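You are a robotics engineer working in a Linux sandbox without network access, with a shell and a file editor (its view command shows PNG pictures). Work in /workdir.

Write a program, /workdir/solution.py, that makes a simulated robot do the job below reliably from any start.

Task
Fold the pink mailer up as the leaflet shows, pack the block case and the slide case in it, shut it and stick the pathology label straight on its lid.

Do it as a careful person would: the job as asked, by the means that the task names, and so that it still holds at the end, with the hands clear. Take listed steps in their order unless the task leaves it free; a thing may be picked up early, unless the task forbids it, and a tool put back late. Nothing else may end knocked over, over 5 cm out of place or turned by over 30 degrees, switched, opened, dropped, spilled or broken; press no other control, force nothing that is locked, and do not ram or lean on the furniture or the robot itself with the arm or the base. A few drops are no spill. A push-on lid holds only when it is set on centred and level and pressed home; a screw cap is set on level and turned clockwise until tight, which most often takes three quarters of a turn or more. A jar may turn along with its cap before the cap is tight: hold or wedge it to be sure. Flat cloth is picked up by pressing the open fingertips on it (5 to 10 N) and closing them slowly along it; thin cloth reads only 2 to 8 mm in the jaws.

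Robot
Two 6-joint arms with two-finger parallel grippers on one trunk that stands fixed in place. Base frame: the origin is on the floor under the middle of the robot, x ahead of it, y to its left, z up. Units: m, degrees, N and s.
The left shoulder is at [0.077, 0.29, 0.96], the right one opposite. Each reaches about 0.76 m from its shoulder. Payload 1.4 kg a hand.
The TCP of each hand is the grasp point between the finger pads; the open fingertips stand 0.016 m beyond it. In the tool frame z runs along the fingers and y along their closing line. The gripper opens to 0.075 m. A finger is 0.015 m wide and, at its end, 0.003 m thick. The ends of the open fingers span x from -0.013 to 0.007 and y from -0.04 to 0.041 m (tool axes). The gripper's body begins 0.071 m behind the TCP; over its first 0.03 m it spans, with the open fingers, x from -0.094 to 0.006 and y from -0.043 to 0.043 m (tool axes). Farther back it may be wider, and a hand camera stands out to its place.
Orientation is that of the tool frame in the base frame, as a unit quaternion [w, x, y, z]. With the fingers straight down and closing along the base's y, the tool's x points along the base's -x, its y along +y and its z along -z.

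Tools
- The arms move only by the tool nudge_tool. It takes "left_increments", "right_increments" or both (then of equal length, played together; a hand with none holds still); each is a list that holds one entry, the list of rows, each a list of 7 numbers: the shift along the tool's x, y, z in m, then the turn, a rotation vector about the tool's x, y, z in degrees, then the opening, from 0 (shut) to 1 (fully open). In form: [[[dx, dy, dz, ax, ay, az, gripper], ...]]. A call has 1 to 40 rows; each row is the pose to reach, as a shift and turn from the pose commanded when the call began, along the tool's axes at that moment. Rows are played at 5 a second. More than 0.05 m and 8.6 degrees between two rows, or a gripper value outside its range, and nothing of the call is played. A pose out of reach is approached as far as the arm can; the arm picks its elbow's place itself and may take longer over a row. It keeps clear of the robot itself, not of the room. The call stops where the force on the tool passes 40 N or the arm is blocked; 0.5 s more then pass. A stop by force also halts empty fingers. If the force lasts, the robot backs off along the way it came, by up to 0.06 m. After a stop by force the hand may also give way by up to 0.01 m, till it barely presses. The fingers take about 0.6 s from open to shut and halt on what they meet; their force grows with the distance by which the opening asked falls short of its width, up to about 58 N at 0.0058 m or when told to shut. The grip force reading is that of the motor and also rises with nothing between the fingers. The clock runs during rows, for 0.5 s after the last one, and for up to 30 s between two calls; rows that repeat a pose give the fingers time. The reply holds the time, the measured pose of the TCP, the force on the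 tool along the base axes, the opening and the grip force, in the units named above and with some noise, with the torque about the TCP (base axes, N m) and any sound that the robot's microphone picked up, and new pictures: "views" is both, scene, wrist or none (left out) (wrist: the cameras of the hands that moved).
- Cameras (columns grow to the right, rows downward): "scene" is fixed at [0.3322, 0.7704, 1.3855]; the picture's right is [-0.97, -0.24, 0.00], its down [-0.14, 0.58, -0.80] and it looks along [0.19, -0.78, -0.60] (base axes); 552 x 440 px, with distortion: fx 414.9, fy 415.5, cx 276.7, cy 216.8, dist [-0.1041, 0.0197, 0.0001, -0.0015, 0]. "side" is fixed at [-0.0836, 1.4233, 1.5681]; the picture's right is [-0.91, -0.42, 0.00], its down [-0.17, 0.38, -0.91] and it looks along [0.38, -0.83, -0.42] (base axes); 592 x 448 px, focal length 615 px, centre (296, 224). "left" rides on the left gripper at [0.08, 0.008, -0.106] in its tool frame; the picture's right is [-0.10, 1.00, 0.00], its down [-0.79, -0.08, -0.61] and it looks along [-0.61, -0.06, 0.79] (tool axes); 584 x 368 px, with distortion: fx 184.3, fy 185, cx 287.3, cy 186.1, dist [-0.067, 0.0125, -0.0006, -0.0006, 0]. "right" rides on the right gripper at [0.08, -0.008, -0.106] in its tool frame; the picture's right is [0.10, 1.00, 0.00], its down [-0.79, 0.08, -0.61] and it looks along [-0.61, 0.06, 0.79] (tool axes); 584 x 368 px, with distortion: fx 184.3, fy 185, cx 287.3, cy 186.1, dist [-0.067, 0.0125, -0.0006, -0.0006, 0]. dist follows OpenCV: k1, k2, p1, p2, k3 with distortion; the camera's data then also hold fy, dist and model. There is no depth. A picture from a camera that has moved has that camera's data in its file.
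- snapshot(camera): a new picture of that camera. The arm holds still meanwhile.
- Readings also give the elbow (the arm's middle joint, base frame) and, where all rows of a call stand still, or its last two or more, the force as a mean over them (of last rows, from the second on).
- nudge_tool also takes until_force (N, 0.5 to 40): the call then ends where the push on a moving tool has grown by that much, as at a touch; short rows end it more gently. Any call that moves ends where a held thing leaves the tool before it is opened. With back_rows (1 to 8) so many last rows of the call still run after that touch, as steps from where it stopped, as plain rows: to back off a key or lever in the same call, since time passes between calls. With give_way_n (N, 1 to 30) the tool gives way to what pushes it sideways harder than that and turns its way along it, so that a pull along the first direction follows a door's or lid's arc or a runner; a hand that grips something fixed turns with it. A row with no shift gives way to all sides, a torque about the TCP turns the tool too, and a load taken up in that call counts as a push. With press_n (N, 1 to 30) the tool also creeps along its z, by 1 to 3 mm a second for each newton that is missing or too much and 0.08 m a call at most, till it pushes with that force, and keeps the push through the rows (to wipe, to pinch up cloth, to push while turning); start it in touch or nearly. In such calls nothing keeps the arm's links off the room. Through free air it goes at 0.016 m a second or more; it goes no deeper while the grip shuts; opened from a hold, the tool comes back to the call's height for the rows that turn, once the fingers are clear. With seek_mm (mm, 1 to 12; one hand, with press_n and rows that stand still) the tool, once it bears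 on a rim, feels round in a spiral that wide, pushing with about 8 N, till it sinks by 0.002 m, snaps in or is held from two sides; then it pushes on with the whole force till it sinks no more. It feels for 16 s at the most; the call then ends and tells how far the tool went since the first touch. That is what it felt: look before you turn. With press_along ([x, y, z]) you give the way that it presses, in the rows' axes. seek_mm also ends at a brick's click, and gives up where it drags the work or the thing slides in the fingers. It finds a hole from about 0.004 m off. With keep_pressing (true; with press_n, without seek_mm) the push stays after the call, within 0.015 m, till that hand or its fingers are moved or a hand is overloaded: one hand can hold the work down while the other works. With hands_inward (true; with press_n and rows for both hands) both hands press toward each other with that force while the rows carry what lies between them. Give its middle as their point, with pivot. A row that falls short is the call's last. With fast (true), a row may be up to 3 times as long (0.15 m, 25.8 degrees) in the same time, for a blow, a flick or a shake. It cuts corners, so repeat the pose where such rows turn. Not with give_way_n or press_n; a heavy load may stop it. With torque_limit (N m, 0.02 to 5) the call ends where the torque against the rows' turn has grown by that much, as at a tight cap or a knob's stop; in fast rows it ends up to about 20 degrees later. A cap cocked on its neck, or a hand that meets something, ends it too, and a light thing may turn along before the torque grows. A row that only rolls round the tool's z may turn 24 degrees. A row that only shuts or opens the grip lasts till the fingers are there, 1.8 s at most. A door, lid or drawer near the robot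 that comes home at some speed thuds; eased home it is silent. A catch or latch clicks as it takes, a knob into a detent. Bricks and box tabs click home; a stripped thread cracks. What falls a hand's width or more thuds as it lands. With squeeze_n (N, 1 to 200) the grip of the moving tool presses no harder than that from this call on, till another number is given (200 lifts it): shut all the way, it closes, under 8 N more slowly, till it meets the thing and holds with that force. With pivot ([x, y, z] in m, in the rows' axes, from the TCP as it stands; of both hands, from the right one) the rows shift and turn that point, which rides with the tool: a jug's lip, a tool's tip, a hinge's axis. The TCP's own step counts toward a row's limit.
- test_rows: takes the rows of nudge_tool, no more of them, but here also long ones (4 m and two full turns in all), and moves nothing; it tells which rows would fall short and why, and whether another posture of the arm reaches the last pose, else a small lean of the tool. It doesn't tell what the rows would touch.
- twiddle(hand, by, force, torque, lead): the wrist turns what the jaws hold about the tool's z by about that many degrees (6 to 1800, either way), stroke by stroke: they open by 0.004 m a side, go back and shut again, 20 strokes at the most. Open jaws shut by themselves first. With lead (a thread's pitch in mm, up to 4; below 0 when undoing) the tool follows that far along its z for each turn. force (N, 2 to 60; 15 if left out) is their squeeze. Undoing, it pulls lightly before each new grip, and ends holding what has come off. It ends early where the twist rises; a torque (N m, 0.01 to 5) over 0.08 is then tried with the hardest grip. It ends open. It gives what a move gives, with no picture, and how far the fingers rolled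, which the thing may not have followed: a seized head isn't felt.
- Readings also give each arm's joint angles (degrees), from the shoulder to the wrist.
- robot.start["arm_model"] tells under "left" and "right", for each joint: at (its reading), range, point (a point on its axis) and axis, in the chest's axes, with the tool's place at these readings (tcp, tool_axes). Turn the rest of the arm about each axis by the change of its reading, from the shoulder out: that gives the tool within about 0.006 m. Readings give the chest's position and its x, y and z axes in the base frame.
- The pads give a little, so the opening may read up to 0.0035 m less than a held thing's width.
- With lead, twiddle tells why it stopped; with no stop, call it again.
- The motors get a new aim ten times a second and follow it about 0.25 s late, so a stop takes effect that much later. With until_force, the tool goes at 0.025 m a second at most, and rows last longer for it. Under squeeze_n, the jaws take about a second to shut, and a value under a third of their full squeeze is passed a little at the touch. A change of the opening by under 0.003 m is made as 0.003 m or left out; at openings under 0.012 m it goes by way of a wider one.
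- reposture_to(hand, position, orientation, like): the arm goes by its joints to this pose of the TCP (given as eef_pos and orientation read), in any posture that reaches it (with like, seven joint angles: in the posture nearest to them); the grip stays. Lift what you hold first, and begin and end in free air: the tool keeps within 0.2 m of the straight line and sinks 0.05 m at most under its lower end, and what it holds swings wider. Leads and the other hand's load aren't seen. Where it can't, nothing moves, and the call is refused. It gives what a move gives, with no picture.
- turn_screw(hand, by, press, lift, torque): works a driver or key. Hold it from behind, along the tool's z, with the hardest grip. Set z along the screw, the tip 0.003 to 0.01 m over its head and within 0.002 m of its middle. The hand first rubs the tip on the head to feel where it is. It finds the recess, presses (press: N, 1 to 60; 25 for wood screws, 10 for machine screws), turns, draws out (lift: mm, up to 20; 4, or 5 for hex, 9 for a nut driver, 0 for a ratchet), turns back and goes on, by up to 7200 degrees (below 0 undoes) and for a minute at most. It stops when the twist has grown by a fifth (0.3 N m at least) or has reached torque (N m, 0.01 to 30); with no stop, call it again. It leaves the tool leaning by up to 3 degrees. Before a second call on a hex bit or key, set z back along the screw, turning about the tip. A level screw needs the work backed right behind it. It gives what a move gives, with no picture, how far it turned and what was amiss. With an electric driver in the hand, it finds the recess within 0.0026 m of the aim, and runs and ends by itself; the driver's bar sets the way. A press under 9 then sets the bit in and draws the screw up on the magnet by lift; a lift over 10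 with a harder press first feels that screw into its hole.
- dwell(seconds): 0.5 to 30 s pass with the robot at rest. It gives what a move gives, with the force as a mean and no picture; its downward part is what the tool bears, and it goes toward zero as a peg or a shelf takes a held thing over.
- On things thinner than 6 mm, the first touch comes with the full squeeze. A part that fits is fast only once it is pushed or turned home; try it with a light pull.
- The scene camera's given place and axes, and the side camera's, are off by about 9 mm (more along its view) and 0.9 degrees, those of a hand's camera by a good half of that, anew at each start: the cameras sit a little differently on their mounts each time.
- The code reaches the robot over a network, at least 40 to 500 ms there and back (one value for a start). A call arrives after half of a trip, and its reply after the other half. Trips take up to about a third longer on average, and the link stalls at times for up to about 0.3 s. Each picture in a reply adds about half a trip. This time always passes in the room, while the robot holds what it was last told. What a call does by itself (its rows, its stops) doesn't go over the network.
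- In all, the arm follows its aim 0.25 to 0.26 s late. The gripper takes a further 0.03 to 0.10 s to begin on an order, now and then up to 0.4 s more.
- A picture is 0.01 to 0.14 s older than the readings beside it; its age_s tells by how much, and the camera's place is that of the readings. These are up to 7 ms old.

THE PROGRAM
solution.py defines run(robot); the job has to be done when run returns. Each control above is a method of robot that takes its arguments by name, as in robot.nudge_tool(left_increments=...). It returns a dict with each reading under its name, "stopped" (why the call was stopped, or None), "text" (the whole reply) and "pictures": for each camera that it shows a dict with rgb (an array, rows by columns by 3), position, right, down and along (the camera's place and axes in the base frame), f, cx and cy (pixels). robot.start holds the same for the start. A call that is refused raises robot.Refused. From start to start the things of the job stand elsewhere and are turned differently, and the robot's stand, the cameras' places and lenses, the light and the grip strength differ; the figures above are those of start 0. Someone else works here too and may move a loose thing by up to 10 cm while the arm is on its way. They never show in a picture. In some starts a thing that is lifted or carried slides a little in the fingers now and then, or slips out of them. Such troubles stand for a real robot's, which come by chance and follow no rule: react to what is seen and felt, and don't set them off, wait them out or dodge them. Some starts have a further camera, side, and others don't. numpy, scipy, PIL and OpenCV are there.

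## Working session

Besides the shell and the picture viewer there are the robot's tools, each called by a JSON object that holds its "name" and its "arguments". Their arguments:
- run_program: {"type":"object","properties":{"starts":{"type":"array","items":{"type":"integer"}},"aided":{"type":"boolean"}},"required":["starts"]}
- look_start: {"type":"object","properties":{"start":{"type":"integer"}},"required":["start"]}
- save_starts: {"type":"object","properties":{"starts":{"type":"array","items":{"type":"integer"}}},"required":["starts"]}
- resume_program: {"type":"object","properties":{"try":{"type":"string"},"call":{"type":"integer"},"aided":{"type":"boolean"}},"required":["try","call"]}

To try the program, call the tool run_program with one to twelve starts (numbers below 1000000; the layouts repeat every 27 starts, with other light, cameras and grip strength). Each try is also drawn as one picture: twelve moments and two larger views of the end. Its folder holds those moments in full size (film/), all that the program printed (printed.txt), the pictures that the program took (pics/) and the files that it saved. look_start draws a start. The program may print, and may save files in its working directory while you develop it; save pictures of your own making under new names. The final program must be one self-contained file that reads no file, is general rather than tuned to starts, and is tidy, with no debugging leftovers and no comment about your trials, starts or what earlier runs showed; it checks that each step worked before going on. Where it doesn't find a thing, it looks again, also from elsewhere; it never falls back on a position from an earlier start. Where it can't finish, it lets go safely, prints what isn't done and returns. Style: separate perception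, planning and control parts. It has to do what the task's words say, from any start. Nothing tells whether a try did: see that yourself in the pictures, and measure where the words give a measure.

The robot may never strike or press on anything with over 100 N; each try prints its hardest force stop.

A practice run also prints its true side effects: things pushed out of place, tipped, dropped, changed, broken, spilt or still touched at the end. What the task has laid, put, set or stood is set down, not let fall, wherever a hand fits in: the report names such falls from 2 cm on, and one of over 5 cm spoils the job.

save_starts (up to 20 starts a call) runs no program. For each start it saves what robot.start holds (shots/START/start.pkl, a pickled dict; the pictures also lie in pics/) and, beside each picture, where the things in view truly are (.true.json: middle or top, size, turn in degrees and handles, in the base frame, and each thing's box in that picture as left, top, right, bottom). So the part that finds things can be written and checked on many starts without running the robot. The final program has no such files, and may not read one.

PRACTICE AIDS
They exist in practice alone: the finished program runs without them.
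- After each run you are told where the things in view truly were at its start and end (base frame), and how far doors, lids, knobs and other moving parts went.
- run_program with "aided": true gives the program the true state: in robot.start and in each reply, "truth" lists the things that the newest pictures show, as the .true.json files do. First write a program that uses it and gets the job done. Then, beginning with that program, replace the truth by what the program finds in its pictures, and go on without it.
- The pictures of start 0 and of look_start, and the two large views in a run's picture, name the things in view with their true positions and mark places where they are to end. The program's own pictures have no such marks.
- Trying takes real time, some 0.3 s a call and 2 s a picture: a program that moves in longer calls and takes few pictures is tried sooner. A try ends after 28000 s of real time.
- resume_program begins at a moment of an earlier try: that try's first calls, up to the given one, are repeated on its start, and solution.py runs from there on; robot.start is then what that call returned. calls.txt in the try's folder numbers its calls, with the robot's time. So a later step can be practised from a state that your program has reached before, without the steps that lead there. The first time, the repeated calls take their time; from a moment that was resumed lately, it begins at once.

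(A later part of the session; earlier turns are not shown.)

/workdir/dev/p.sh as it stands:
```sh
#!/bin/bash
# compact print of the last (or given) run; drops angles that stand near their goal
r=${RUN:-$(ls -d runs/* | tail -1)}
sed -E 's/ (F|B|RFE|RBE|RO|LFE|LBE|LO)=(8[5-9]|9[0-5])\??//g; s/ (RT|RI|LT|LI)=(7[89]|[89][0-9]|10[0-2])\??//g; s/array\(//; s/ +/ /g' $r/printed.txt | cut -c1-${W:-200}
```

```bash
cd /workdir && cat src/e_plan.py src/h.py
```

```text
# ----------------------------------------------------------------------------------------------
# Planning
# ----------------------------------------------------------------------------------------------

UPRIGHT = np.array([[0, -1, 0], [-1, 0, 0], [0, 0, -1.0]])
PARK = {hand: pose(DOWN, (310, -340 * SIDES[hand], 930)) for hand in HANDS}
FLAT_HELD = ('floor', 'left outer', 'right outer')
SHANK = np.tile(FINGER_CLOUD[:, 2] < 2, 2)
LIFT_TILT = 12
LIFT_GAP = 42.0
CREASE_MOMENT = 1.45
NO_LOAD = np.zeros((0, 3))

# A moment of some work: the hand's place, the mailer's shape and the panels that are touched.
Scene = namedtuple('Scene', 'way mailer touched')


def aim(back=0.0, right=0.0, spin=0.0):
    """A tool rotation in the mailer's frame: fingers down and closing along x, then spun about
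    the vertical, then pointed toward the lid and toward the right by so many degrees."""
    return turn(Y, -right) @ turn(X, back) @ turn(Z, spin) @ UPRIGHT


def reaching(rotation, point, with_point=TIP):
    """The tool's pose that brings a point of the tool to a point in space."""
    return pose(rotation, point - rotation @ with_point)


def backed_off(tool, distance):
    return shifted(tool, -distance * tool[:3, 2])


def finger_point(rotation, facing, gap, depth=0.0):
    """The point of the tool, so far up the fingers, that meets a flap first when moved a given way.

    With open jaws it lies on the trailing finger's pad, with shut jaws on the leading side."""
    z = TIP[2] - depth
    back, thickness = np.interp(z, FINGER_Z, FINGER_BACK), np.interp(z, FINGER_Z, FINGER_THICKNESS)
    along, across = facing @ rotation[:, :2]
    y = -np.sign(across) * gap / 2 if gap else np.clip(20 * across, -thickness, thickness)
    return np.array([np.clip(TIP[0] + 40 * along, back, 7), y, z])


def block_cloud(size):
    """Points all over a block that stands on the origin."""
    steps = [np.linspace(-half, half, int(half / 4) + 2) for half in np.divide(size, 2)]
    return np.array(list(product(*steps))) + (0, 0, size[2] / 2)


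def crease_moment(name):
    """The moment in N mm that it takes to fold a crease."""
    _, _, (x, y, _), outline = PANELS[name]
    return CREASE_MOMENT * np.ptp(outline @ (y, -x))


def rest_angle(angle):
    """Where a crease comes to rest after a short fold to an angle."""
    return 0.55 * (angle - 11)


class Swing:
    """The way of a finger that folds a flap about its crease from behind."""

    def __init__(self, mailer, name, spot, rotation, gap=0.0, anchor=None, sway=0.0):
        parent, hinge, outward, _ = PANELS[name]
        frame = mailer.frames()[parent]
        self.mailer, self.name, self.gap, self.sway = mailer, name, gap, sway
        self.rotation = mailer.place[:3, :3] @ rotation
        self.outward, self.up = frame[:3, :3] @ outward, frame[:3, 2]
        self.length = (np.r_[spot, 0] - hinge) @ outward
        self.foot = apply(frame, (*spot, 0)) - self.length * self.outward
        self.moment = crease_moment(name)
        line = outward if anchor is None else np.r_[np.subtract(spot, anchor), 0]
        self.skew = frame[:3, :3] @ (line / (line @ outward) - outward)

    def tool(self, out, up, depth=0.0, facing=None):
        point = finger_point(self.rotation, -self.outward if facing is None else facing, self.gap, depth)
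        return reaching(self.rotation, self.foot + out * self.outward + up * self.up, point)

    def tip(self, tool):
        """How far out from the crease, and how high, the fingertip stands."""
        offset = apply(tool, finger_point(self.rotation, -self.outward, self.gap)) - self.foot
        return offset @ self.outward, offset @ self.up

    def bearing(self, tool):
        out, up = self.tip(tool)
        return np.degrees(np.arctan2(up, out))

    def way(self, angle, radius=None, depth=0.0, inward=0.0, load=1.0, step=7.0):
        """The finger, so far up from its tip, behind the flap: folding it and pushing toward the crease."""
        radius = radius or self.length
        along = cos(angle) * self.outward + sin(angle) * self.up
        across = cos(angle) * self.up - sin(angle) * self.outward
        tool = self.tool(radius * cos(angle) + HALF_CARD * sin(angle),
                         HALF_CARD + radius * sin(angle) + (min(load, 1) * self.sway - HALF_CARD) * cos(angle),
                         depth, None if self.gap else across)
        return Way(tool, self.gap, load * self.moment / radius * across - inward * (along + self.skew), step)

    def rolling(self, angle, depth, **options):
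        """Like way, but so that nothing slides: the flap's edge rests so far up the finger
        until the flap has passed the finger's slope, and from there on the tip pushes."""
        slope = np.degrees(np.arctan2(-self.rotation[:, 2] @ self.up, -self.rotation[:, 2] @ self.outward))
        if angle < slope:
            return self.way(angle, depth=depth, inward=2 * (1 - angle / slope), **options)
        hinge = np.cross(self.outward, self.up)
        slant = self.rotation[:, 2] @ hinge
        way = self.way(angle, self.length - depth * np.sqrt(1 - slant ** 2), **options)
        return way._replace(tool=shifted(way.tool, depth * slant * hinge))

    def scene(self, way, angle):
        return Scene(way, self.mailer.folded({self.name: angle}), (self.name,))


class Stance:
    """A hand's pose, with what is needed to judge the room around it."""

    def __init__(self, hand, tool, gap=0.0, force=NO_FORCE, load=NO_LOAD):
        self.hand, self.tool, self.gap, self.force = hand, tool, gap, force
        self.joint_room = joint_room(hand, tool)
        if self.joint_room < -6:
            return
        joints = solve(hand, tool)
        self.command = forward(hand, joints + yielding(hand, joints, force)) if force.any() else tool
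        self.joint_room = min(self.joint_room, joint_room(hand, self.command))
        self.cloud = apply(tool, np.vstack([hand_cloud(gap), load]))
        self.centres = arm_spheres(hand, tool)[:13]

    def room_beside(self, other):
        if min(self.joint_room, other.joint_room) < -6:
            return -50.0
        room = arms_apart({self.hand: self.command, other.hand: other.command})
        room = max(room - 36, (room - 5) / 5)
        if apart(self.tool, other.tool)[0] > 450:
            return room
        for first, second in ((self, other), (other, self)):
            tree = cKDTree(first.cloud)
            room = min(room, (tree.query(second.centres)[0] - RADII[:13]).min())
        return min(room, tree.query(self.cloud, distance_upper_bound=60)[0].min() - 8, 50)


class Planner:
    """Judges poses and finds ways through free air."""

    def __init__(self, arms):
        self.arms = arms
        self.obstacles = []

    def stance(self, hand):
        arm = self.arms[hand]
        return Stance(hand, arm.goal, arm.gap, arm.force)

    def room(self, stance, mailer, other=None, touching=None):
        """The least room around a hand, in mm. The fingers may touch the panels named."""
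        if stance.joint_room < -6:
            self.why = 'reach'
            return stance.joint_room - 20
        cloud, fingers = stance.cloud, 2 * len(FINGER_CLOUD)
        rooms = [3 * stance.joint_room, off_trunk(stance.hand, stance.command),
                 mailer.distance(stance.centres[-7:]) - 20]
        if touching is None:
            rooms += [cloud[:, 2].min() - mailer.place[2, 3], mailer.distance(cloud)]
        else:
            rooms += [cloud[fingers:, 2].min() - mailer.place[2, 3], mailer.distance(cloud[fingers:]),
                      2 * mailer.distance(cloud[:fingers][SHANK], touching) + 3]
        for place, half_size in self.obstacles:
            rooms.append((abs(apply(inverse(place), cloud)) - half_size).max(1).min())
        rooms.append(stance.room_beside(other or self.stance(OTHER[stance.hand])))
        self.why = np.round(rooms)
        return min(rooms)

    def choose(self, options, trial, enough=14):
        """The first option with room enough in all that trial yields for it, else the roomiest."""
        best = (-np.inf, None)
        for option in options:
            least = np.inf
            for index, room in enumerate(trial(*option)):
                if room < least: why = index, self.why
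                least = min(least, room)
                if least <= best[0]:
                    break
            else:
                best = (least, option, why)
            if os.environ.get('WHY'): print('      ', [o for o in option if not hasattr(o, 'tool')], why)
            if best[0] >= enough:
                break
        print('   choose %.0f' % best[0], [o for o in best[1] if not hasattr(o, 'tool')], best[2])
        if best[0] < 0:
            raise Failure('there is no room for the hands')
        return best[1]

    def joint_line(self, hand, start, end):
        first, last = solve(hand, start), solve(hand, end)
        count = int(max(apart(start, end)[0] / 35, abs(last - first).max() / 6.5)) + 1
        return [forward(hand, first + (last - first) * (step + 1) / count) for step in range(count)]

    def route(self, hand, goal, gap, mailer, load=NO_LOAD):
        """Ways from where the hand is to a goal, around whatever stands between."""
        arm = self.arms[hand]
        if joint_room(hand, goal) < -6:
            raise Failure(f'a place is out of the {hand} arm\'s reach')
        wide = max(gap, arm.gap, arm.width)

        def raised(tool, rise):
            for back in (0, 30, 60, 100):
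                above = shifted(tool, rise * Z + back * unit((shoulder(hand) - tool[:3, 3]) * (1, 1, 0)))
                if joint_room(hand, above) > 0:
                    return [above]
            return []

        detours = [[]] + [raised(arm.goal, first) + middle + raised(goal, second)
                          for middle in ([], [PARK[hand]])
                          for first, second in ((40, 40), (0, 90), (90, 0), (90, 90), (160, 160))]
        other = self.stance(OTHER[hand])

        def room_at(tool):
            return self.room(Stance(hand, tool, wide, load=load), mailer, other)

        enough = min(14, room_at(arm.goal) - 1, room_at(goal) - 1)
        best = (-np.inf, None)
        for detour in detours:
            stops = [arm.goal, *detour, goal]
            tools = [tool for a, b in zip(stops, stops[1:]) for tool in self.joint_line(hand, a, b)]
            room = min(map(room_at, tools))
            if room > best[0]:
                best = (room, tools)
            if room >= enough:
                break
        if best[0] < min(enough, 2):
            raise Failure(f'no free way for the {hand} hand')
        return [Way(tool, gap, NO_FORCE, rows=1) for tool in best[1]]


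# ---------------- development harness ----------------
import pickle, os, copy, signal
def _alarm(*a): raise SystemExit('WATCHDOG')
signal.signal(signal.SIGALRM,_alarm)
np.set_printoptions(precision=1, suppress=True, linewidth=170)
TRUTH_NAME={n:'pink mailer '+{'front':'front wall','back':'back wall','tuck':'tuck flap'}.get(n,n.replace('outer','outer wall').replace('inner','inner wall').replace(' top',' wall top').replace(' wing',' lid wing')) for n in CREASES}
SHORT={n:{'front':'F','back':'B','lid':'Lid','tuck':'Tk'}.get(n,''.join(w[0] for w in n.split()).upper()) for n in CREASES}
OFF20={'left':[-0.26,0.24,0.19,-0.66,-0.73,-3.51],'right':[-0.32,0.16,0.36,-0.32,-0.59,-1.27]}
class Spy:
    def __init__(s,robot,n=0):
        s.r=robot; s.start=robot.start; signal.alarm(240); s.Refused=robot.Refused; s.n=n; s.truth={}; s.angles=dict.fromkeys(CREASES,0.); s.fresh=set(); s.time=0; s.note(robot.start); s.pics=[]
    def note(s,r):
        s.time=r.get('time',s.time)
        if 'left_ft_force' in r: s.last=r
        if r.get('truth'):
            s.fresh=set()
            for t in r['truth']: s.truth[t['name']]=t
            for n in CREASES:
                for t in r['truth']:
                    if t['name']==TRUTH_NAME[n]: s.angles[n]=t['now']; s.fresh.add(n)
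    def __getattr__(s,name):
        f=getattr(s.r,name)
        def call(**k):
            signal.alarm(900); r=f(**k); s.n+=1; s.note(r); signal.alarm(240)
            if s.n>1500: raise SystemExit('TOO MANY CALLS')
            if name!='test_rows':
                for l in r['text'].split('\n'):
                    if l and name!='snapshot' and not l.startswith(('left_','right_','chest','time','left joints','right joints','truth')): print('   >>',s.n,l[:160])
            return r
        return call
    def mailer(s):
        t=s.truth['pink mailer']; B=flat_pose(t['centre'][0]*1e3,t['centre'][1]*1e3,t['yaw'],740)
        return Mailer(B,s.angles)
    def text(s):
        t=s.truth.get('pink mailer')
        if not t: return ''
        return 'M(%.0f %.0f %.0f|%g t%g) '%(*np.multiply(t['centre'],1e3)-(0,0,740),t['yaw'],t['tilt'])+' '.join('%s=%.0f%s'%(SHORT[n],a,'' if n in s.fresh else '?') for n,a in s.angles.items() if abs(a)>1.5)
def show(job,tag,*hands):
    s=job.arms.robot; Bi=inverse(job.mailer.place); f=lambda v:'['+' '.join('%.1f'%x for x in v)+']'; o=[]
    for h in hands:
        a=job.arms[h]; p=apply(Bi@a.tool,TIP)
        o.append('%s%s e%s F%s w%.1f'%(h[0].upper(),f(p),f(p-apply(Bi@a.goal,TIP)),f(Bi[:3,:3]@s.last[h+'_ft_force']),a.width))
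    print(s.n,'%.0fs'%s.time,tag,*o,s.text(),flush=True)
def plain(v): return {"__m":1,"place":v.place,"angles":v.angles} if isinstance(v,Mailer) else v
def unplain(v): return Mailer(v["place"],v["angles"]) if isinstance(v,dict) and "__m" in v else v
def checkpoint(job,name):
    s=job.arms.robot; own=lambda o:{k:plain(v) for k,v in o.__dict__.items() if k not in('arms','eyes','robot','planner')}
    pickle.dump(dict(n=s.n,arms={h:job.arms[h].__dict__ for h in HANDS},job=own(job),planner=own(job.planner),angles=s.angles,truth=s.truth,eyes=own(job.eyes) if hasattr(job,'eyes') else {}),open(f'ck_{name}.pkl','wb'))
    print(f'== checkpoint {name} call {s.n} {s.time:.0f}s',s.text(),flush=True)
def restore(job,path):
    d=pickle.load(open('/workdir/runs/'+path+'.pkl','rb')); s=job.arms.robot
    s.n=d['n']; s.angles=d['angles']; s.truth=d['truth']
    for o,k in((job,'job'),(job.planner,'planner'),(getattr(job,'eyes',None),'eyes')):
        if o is not None: o.__dict__.update({a:unplain(b) for a,b in d[k].items()})
    for h in HANDS:
        job.arms[h].__dict__.update(d['arms'][h])
        if 'FAKE' in globals(): FAKE.cmd[h]=job.arms[h].command; FAKE.nudge_tool(**{h+'_increments':[[[0]*6+[job.arms[h].gap/75]]]})
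    if 'FAKE' not in globals(): s.note(s.start)

def peek(job,*cams):
    for c in cams or ('scene',): job.arms.robot.snapshot(camera=c)
    job.look()
```

{"name": "resume_program", "arguments": {"try": "049_start20", "call": 241, "aided": true}}

```text
start 20: the program ran to its end; ended at 680 s after 44 calls; force stops 0; side effects: post box lid is still touched; picture: runs/051_start20/film.png
truly, at the start (base frame, m): pink mailer middle [0.389, 0.033, 0.741], turned -87.0 degrees; block case middle [0.563, -0.236, 0.758], turned -87.0 degrees; pink mailer inside top [0.393, 0.034, 0.743], turned -87.0 degrees; slide case middle [0.491, -0.24, 0.757], turned -87.0 degrees; pathology label middle [0.664, -0.231, 0.823], turned -87.0 degrees; pink mailer front wall middle [0.306, 0.029, 0.741], turned to 0.0 degrees (shut 90.0, open 0.0); pink mailer left front ear middle [0.303, 0.132, 0.741], turned to -0.0 degrees (shut 90.0, open 0.0); pink mailer right front ear middle [0.312, -0.073, 0.741], turned to -0.0 degrees (shut 90.0, open 0.0); pink mailer left outer wall middle [0.384, 0.148, 0.741], turned to -0.0 degrees (shut 90.0, open 0.0); pink mailer right outer wall middle [0.395, -0.081, 0.741], turned to -0.0 degrees (shut 90.0, open 0.0); pink mailer right inner wall middle [0.398, -0.15, 0.741], turned to -0.0 degrees (shut 90.0, open 0.0); pink mailer left wall top middle [0.382, 0.183, 0.741], turned to -0.0 degrees (shut 90.0, open 0.0); pink mailer right wall top middle [0.396, -0.116, 0.741], turned to -0.0 degrees (shut 90.0, open 0.0); pink mailer back wall middle [0.472, 0.037, 0.741], turned to -0.0 degrees (shut 90.0, open 0.0); pink mailer left inner wall middle [0.38, 0.217, 0.741], turned to -0.0 degrees (shut 90.0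, open 0.0); pink mailer left back ear middle [0.466, 0.14, 0.741], turned to 0.0 degrees (shut 90.0, open 0.0)
truly, at the end (base frame, m): pink mailer middle [0.409, 0.087, 0.741], turned -87.0 degrees; block case middle [0.412, 0.063, 0.753], turned -175.0 degrees; pink mailer inside top [0.413, 0.087, 0.743], turned -87.0 degrees; slide case middle [0.407, 0.114, 0.752], turned -176.0 degrees; pathology label middle [0.664, -0.231, 0.823], turned -87.0 degrees; pink mailer tuck flap middle [0.369, 0.084, 0.873], turned to 68.4 degrees (shut 90.0, open 0.0); pink mailer right lid wing middle [0.414, 0.017, 0.828], turned to 95.2 degrees (shut 90.0, open 0.0); pink mailer lid middle [0.427, 0.088, 0.843], turned to 38.7 degrees (shut 90.0, open 0.0); pink mailer right wall top middle [0.414, 0.007, 0.804], turned to 94.7 degrees (shut 90.0, open 0.0); pink mailer front wall middle [0.358, 0.084, 0.773], turned to 90.6 degrees (shut 90.0, open 0.0); pink mailer right inner wall middle [0.413, 0.011, 0.773], turned to 84.6 degrees (shut 90.0, open 0.0); pink mailer right outer wall middle [0.414, 0.003, 0.773], turned to 89.6 degrees (shut 90.0, open 0.0); pink mailer left lid wing middle [0.406, 0.154, 0.828], turned to 100.7 degrees (shut 90.0, open 0.0); pink mailer left wall top middle [0.404, 0.167, 0.805], turned to 79.3 degrees (shut 90.0, open 0.0); pink mailer back wall middle [0.46, 0.09, 0.773], turned to 90.9 degrees (shut 90.0, open 0.0); pink mailer left inner wall middle [0.404, 0.163, 0.775], turned to 99.9 degrees (shut 90.0, open 0.0)
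truly, parts that move: pink mailer front wall turns from 90 (shut) to 0 (open) degrees: 0 at the start, 0 to 90.8 on the way, 90.6 at the end; pink mailer left front ear turns from 90 (shut) to 0 (open) degrees: -0 at the start, -0 to 89.5 on the way, 89.5 at the end; pink mailer right front ear turns from 90 (shut) to 0 (open) degrees: -0 at the start, -0 to 89.4 on the way, 89.4 at the end; pink mailer left outer wall turns from 90 (shut) to 0 (open) degrees: -0 at the start, -0 to 89.7 on the way, 89.7 at the end; pink mailer right outer wall turns from 90 (shut) to 0 (open) degrees: -0 at the start, -0 to 89.8 on the way, 89.6 at the end; pink mailer right inner wall turns from 90 (shut) to 0 (open) degrees: -0 at the start, -0 to 95.3 on the way, 84.6 at the end; pink mailer left wall top turns from 90 (shut) to 0 (open) degrees: -0 at the start, -0 to 79.3 on the way, 79.3 at the end; pink mailer right wall top turns from 90 (shut) to 0 (open) degrees: -0 at the start, -0 to 95 on the way, 94.7 at the end
w36.5 R[94.8 -25.1 52.0] e[7.9 -3.9 -8.6] F[-2.3 0.6 18.0] w25.5 M(408 64 1|-91 t0) F=90 B=89 Lid=63 Tk=115 RFE=89? RBE=89? RO=90 RT=95 RI=84 RW=95 LFE=90 LBE=90? LO=90? LT=79 LI=100? LW=101
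266 639s follow [-0.3 -0.9  1.5] L[22.6 -22.4 92.3] e[0.4 8.2 8.6] F[-1.5 -3.7 2.3] w39.5 R[95.5 -22.5 52.0] e[8.9 -2.3 -8.7] F[-1.2 0.6 17.7] w25.5 M(416 61 2|-97 t0) F=90 B=88 Lid=60 Tk=115 RFE=89? RBE=89? RO=90 RT=95 RI=84 RW=95 LFE=90 LBE=90? LO=90? LT=79 LI=100? LW=101
268 642s follow [-1.3  0.3 -1.6] L[25.8 -25.9 94.1] e[1.5 12.1 14.8] F[0.6 1.2 3.9] w62.0 R[95.5 -22.6 52.0] e[8.9 -2.4 -8.7] F[-1.6 0.6 17.2] w25.5 M(416 61 1|-97 t0) F=90 B=90 Lid=49 Tk=92 RFE=89? RBE=89? RO=90 RT=95 RI=84 RW=95 LFE=90 LBE=90? LO=90? LT=79 LI=100? LW=101
270 644s follow [-2.3  0.8 -3.4] L[27.0 -32.7 83.3] e[2.7 9.6 15.7] F[-2.7 -3.9 12.9] w65.0 R[95.6 -22.5 51.9] e[9.0 -2.2 -8.8] F[-2.3 1.0 18.0] w25.5 M(416 61 1|-97 t0) F=90 B=87 Lid=58 Tk=84 RFE=89? RBE=89? RO=90 RT=95 RI=84 RW=95 LFE=90 LBE=90? LO=90? LT=79 LI=100? LW=101
272 646s follow [-3.4  1.  -4. ] L[25.4 -34.4 74.7] e[1.1 10.0 18.2] F[-2.6 -8.3 19.7] w66.5 R[95.7 -22.3 51.9] e[9.1 -2.0 -8.8] F[-2.5 -0.0 17.0] w25.5 M(416 61 1|-97 t0) F=90 B=85 Lid=66 Tk=79 RFE=89? RBE=89? RO=90 RT=95 RI=84 RW=95 LFE=90 LBE=90? LO=90? LT=79 LI=100? LW=101
274 648s press L[24.6 -29.8 78.9] e[1.1 13.4 22.6] F[-4.9 -12.7 17.1] w65.0 M(418 60 1|-97 t0) F=90 B=85 Lid=63 Tk=84 RFE=89? RBE=89? RO=90 RT=95 RI=84 RW=95 LFE=90 LBE=90? LO=90? LT=79 LI=100? LW=101
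276 650s press L[23.0 -31.9 71.8] e[-1.3 8.9 15.2] F[-3.6 -13.2 21.2] w65.8 M(418 60 1|-97 t0) F=90 B=85 Lid=64 Tk=84 RFE=89? RBE=89? RO=90 RT=95 RI=84 RW=95 LFE=90 LBE=90? LO=90? LT=79 LI=100? LW=101
   >> 278 stopped in row 6 (left hand): the held thing left the tool; the commanded pose is now the measured one
280 663s free L[27.6 -24.1 98.2] e[3.2 17.7 16.6] F[-0.5 1.4 0.1] w61.0 M(419 60 1|-97 t0) F=91 B=91 Lid=43 Tk=79 RFE=89? RBE=89? RO=90 RT=95 RI=85 RW=95 LFE=90? LBE=90? LO=90? LT=79 LI=100 LW=101
282 666s free L[27.3 -31.8 122.9] e[2.4 -0.4 1.3] F[-0.2 0.3 -0.4] w63.0 M(408 63 1|-95 t0) F=91 B=91 Lid=37 Tk=68 RFE=89? RBE=89? RO=90 RT=95 RI=85 RW=95 LFE=90? LBE=90? LO=90? LT=79 LI=100 LW=101
285 679s later M(409 87 1|-87 t0) F=91 B=91 Lid=39 Tk=68 RFE=89? RBE=89? RO=90 RT=95 RI=85 RW=95 LFE=90? LBE=90? LO=90 LT=79 LI=100 LW=101
== checkpoint shut call 285 679s M(409 87 1|-87 t0) F=91 B=91 Lid=39 Tk=68 RFE=89? RBE=89? RO=90 RT=95 RI=85 RW=95 LFE=90? LBE=90? LO=90 LT=79 LI=100 LW=101
```

```bash
cd /workdir && W=230 dev/p.sh; cat dev/film.py; ls runs/051_start20/pics | tr '\n' ' '
```

```text
 choose 14 [25] (4, [102., 36., 20., 84., 40., 83., 242., 239., 14.]))
248 612s rim R[89.2 -23.2 57.7] e[-0.0 -2.6 0.0] F[0.7 -0.7 2.0] w24.5 M(409 66 1|-92 t0) Tk=44? RW=95 LW=101
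249 614s rim R[96.8 -24.1 52.6] e[7.6 -3.5 -8.1] F[-3.0 0.8 16.4] w25.5 M(409 66 3|-92 t1) Tk=44? RW=95 LW=101
252 624s follow [ 0.4 -0.3 1. ] L[21.1 19.1 146.9] e[-2.5 -3.8 -9.5] F[1.5 1.2 4.0] w62.0 R[95.7 -25.1 52.1] e[7.8 -3.9 -8.5] F[-2.2 1.2 16.4] w25.5 M(408 65 1|-91 t0) Lid=19 Tk=94 RW=95 LW=101
254 627s follow [-1.3 -0.4 1.1] L[21.8 8.1 128.0] e[-1.3 15.5 -0.1] F[1.2 1.2 3.7] w49.5 R[95.7 -25.1 52.1] e[7.8 -3.9 -8.5] F[-2.6 0.9 17.2] w25.5 M(408 65 1|-91 t0) Lid=16 Tk=115 RW=95 LW=101
256 629s follow [-1.9 -0.5 1. ] L[21.9 -0.8 124.1] e[-1.2 5.7 0.7] F[1.6 0.3 3.2] w42.3 R[95.7 -25.1 52.0] e[7.8 -3.9 -8.6] F[-0.9 0.8 18.2] w25.5 M(408 65 1|-91 t0) Lid=26 Tk=115 RW=95 LW=101
258 631s follow [-1.2 -0.6 1.4] L[22.2 -12.1 115.0] e[-0.9 -6.7 -3.8] F[-0.0 0.3 2.6] w37.2 R[95.7 -25.1 52.0] e[7.8 -3.9 -8.6] F[-2.5 -0.0 18.0] w25.5 M(408 65 1|-91 t0) Lid=39 Tk=115 RW=95 LW=101
260 633s follow [-0.4 -0.7 1.7] L[22.2 -15.1 111.3] e[-0.9 -7.3 -2.8] F[0.8 -1.2 3.7] w36.2 R[95.8 -25.1 52.0] e[7.9 -3.9 -8.6] F[-2.3 0.8 18.0] w25.5 M(408 65 1|-91 t0) Lid=43 Tk=115 RW=95 LW=101
262 635s follow [ 0.2 -0.9 1.9] L[21.4 -21.0 100.6] e[-1.5 -5.6 -2.2] F[0.3 -3.3 2.4] w36.5 R[95.8 -25.1 52.0] e[7.9 -3.9 -8.6] F[-1.8 1.0 17.5] w25.5 M(408 65 1|-91 t0) Lid=53 Tk=115 RW=95 LW=101
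264 637s follow [ 0.6 -1.1 2.4] L[20.2 -23.8 88.3] e[-1.6 -3.0 -4.6] F[-1.5 -4.8 4.1] w36.5 R[94.8 -25.1 52.0] e[7.9 -3.9 -8.6] F[-2.3 0.6 18.0] w25.5 M(408 64 1|-91 t0) Lid=63 Tk=115 RW=95 LW=101
266 639s follow [-0.3 -0.9 1.5] L[22.6 -22.4 92.3] e[0.4 8.2 8.6] F[-1.5 -3.7 2.3] w39.5 R[95.5 -22.5 52.0] e[8.9 -2.3 -8.7] F[-1.2 0.6 17.7] w25.5 M(416 61 2|-97 t0) Lid=60 Tk=115 RW=95 LW=101
268 642s follow [-1.3 0.3 -1.6] L[25.8 -25.9 94.1] e[1.5 12.1 14.8] F[0.6 1.2 3.9] w62.0 R[95.5 -22.6 52.0] e[8.9 -2.4 -8.7] F[-1.6 0.6 17.2] w25.5 M(416 61 1|-97 t0) Lid=49 Tk=92 RW=95 LW=101
270 644s follow [-2.3 0.8 -3.4] L[27.0 -32.7 83.3] e[2.7 9.6 15.7] F[-2.7 -3.9 12.9] w65.0 R[95.6 -22.5 51.9] e[9.0 -2.2 -8.8] F[-2.3 1.0 18.0] w25.5 M(416 61 1|-97 t0) Lid=58 Tk=84 RW=95 LW=101
272 646s follow [-3.4 1. -4. ] L[25.4 -34.4 74.7] e[1.1 10.0 18.2] F[-2.6 -8.3 19.7] w66.5 R[95.7 -22.3 51.9] e[9.1 -2.0 -8.8] F[-2.5 -0.0 17.0] w25.5 M(416 61 1|-97 t0) Lid=66 Tk=79 RW=95 LW=101
274 648s press L[24.6 -29.8 78.9] e[1.1 13.4 22.6] F[-4.9 -12.7 17.1] w65.0 M(418 60 1|-97 t0) Lid=63 Tk=84 RW=95 LW=101
276 650s press L[23.0 -31.9 71.8] e[-1.3 8.9 15.2] F[-3.6 -13.2 21.2] w65.8 M(418 60 1|-97 t0) Lid=64 Tk=84 RW=95 LW=101
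 >> 278 stopped in row 6 (left hand): the held thing left the tool; the commanded pose is now the measured one
280 663s free L[27.6 -24.1 98.2] e[3.2 17.7 16.6] F[-0.5 1.4 0.1] w61.0 M(419 60 1|-97 t0) Lid=43 Tk=79 RW=95 LW=101
282 666s free L[27.3 -31.8 122.9] e[2.4 -0.4 1.3] F[-0.2 0.3 -0.4] w63.0 M(408 63 1|-95 t0) Lid=37 Tk=68 RW=95 LW=101
285 679s later M(409 87 1|-87 t0) Lid=39 Tk=68 RW=95 LW=101
== checkpoint shut call 285 679s M(409 87 1|-87 t0) Lid=39 Tk=68 RW=95 LW=101
import sys,glob,cv2,numpy as np,os
# film.py [run] pattern... : montage of the run's pictures
run=sorted(glob.glob('runs/*'))[-1]; a=sys.argv[1:]
if a and os.path.isdir('runs/'+a[0]): run='runs/'+a.pop(0)
fs=[f for p in (a or ['pics/*']) for f in sorted(glob.glob(f'{run}/{p}.png' if '/' in p else f'{run}/pics/{p}.png')) if not os.path.basename(f).startswith('000_')]
fs=fs[-12:] if len(fs)>12 else fs; ims=[]
for f in fs:
    im=cv2.imread(f)
    if 'left' in f or 'right' in f: im=im[::-1,::-1].copy()
    im=(255*(im/255.)**.75).astype(np.uint8); s=min(584/im.shape[1],440/im.shape[0]); im=cv2.resize(im,None,fx=s,fy=s,interpolation=cv2.INTER_AREA)
    t=np.zeros((440,584,3),np.uint8); t[:im.shape[0],:im.shape[1]]=im; cv2.putText(t,os.path.basename(f)[:-4],(4,16),0,.55,(0,255,255),2); ims.append(t)
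nc=3 if len(ims)>4 else 2
while len(ims)%nc: ims.append(ims[0]*0)
rows=[np.hstack(ims[i:i+nc]) for i in range(0,len(ims),nc)]; rows=[r[:np.nonzero(r.any((1,2)))[0].max()+1] for r in rows]
cv2.imwrite('v/a.png',np.vstack(rows)); print(run,len(fs))
299_left.json 299_left.png 310_left.json 310_left.png 313_left.json 313_left.png 315_left.json 315_left.png 317_left.json 317_left.png 319_left.json 319_left.png 321_left.json 321_left.png 323_left.json 323_left.png 325_left.json 325_left.png 327_left.json 327_left.png 329_left.json 329_left.png 331_left.json 331_left.png 333_left.json 333_left.png 335_left.json 335_left.png 340_left.json 340_left.png 342_left.json 342_left.png 345_left.json 345_left.png 
```

```bash
cd /workdir && python3 dev/film.py '31[0-9]*' '32*' '33[01]*'
```

```text
runs/051_start20 11
```

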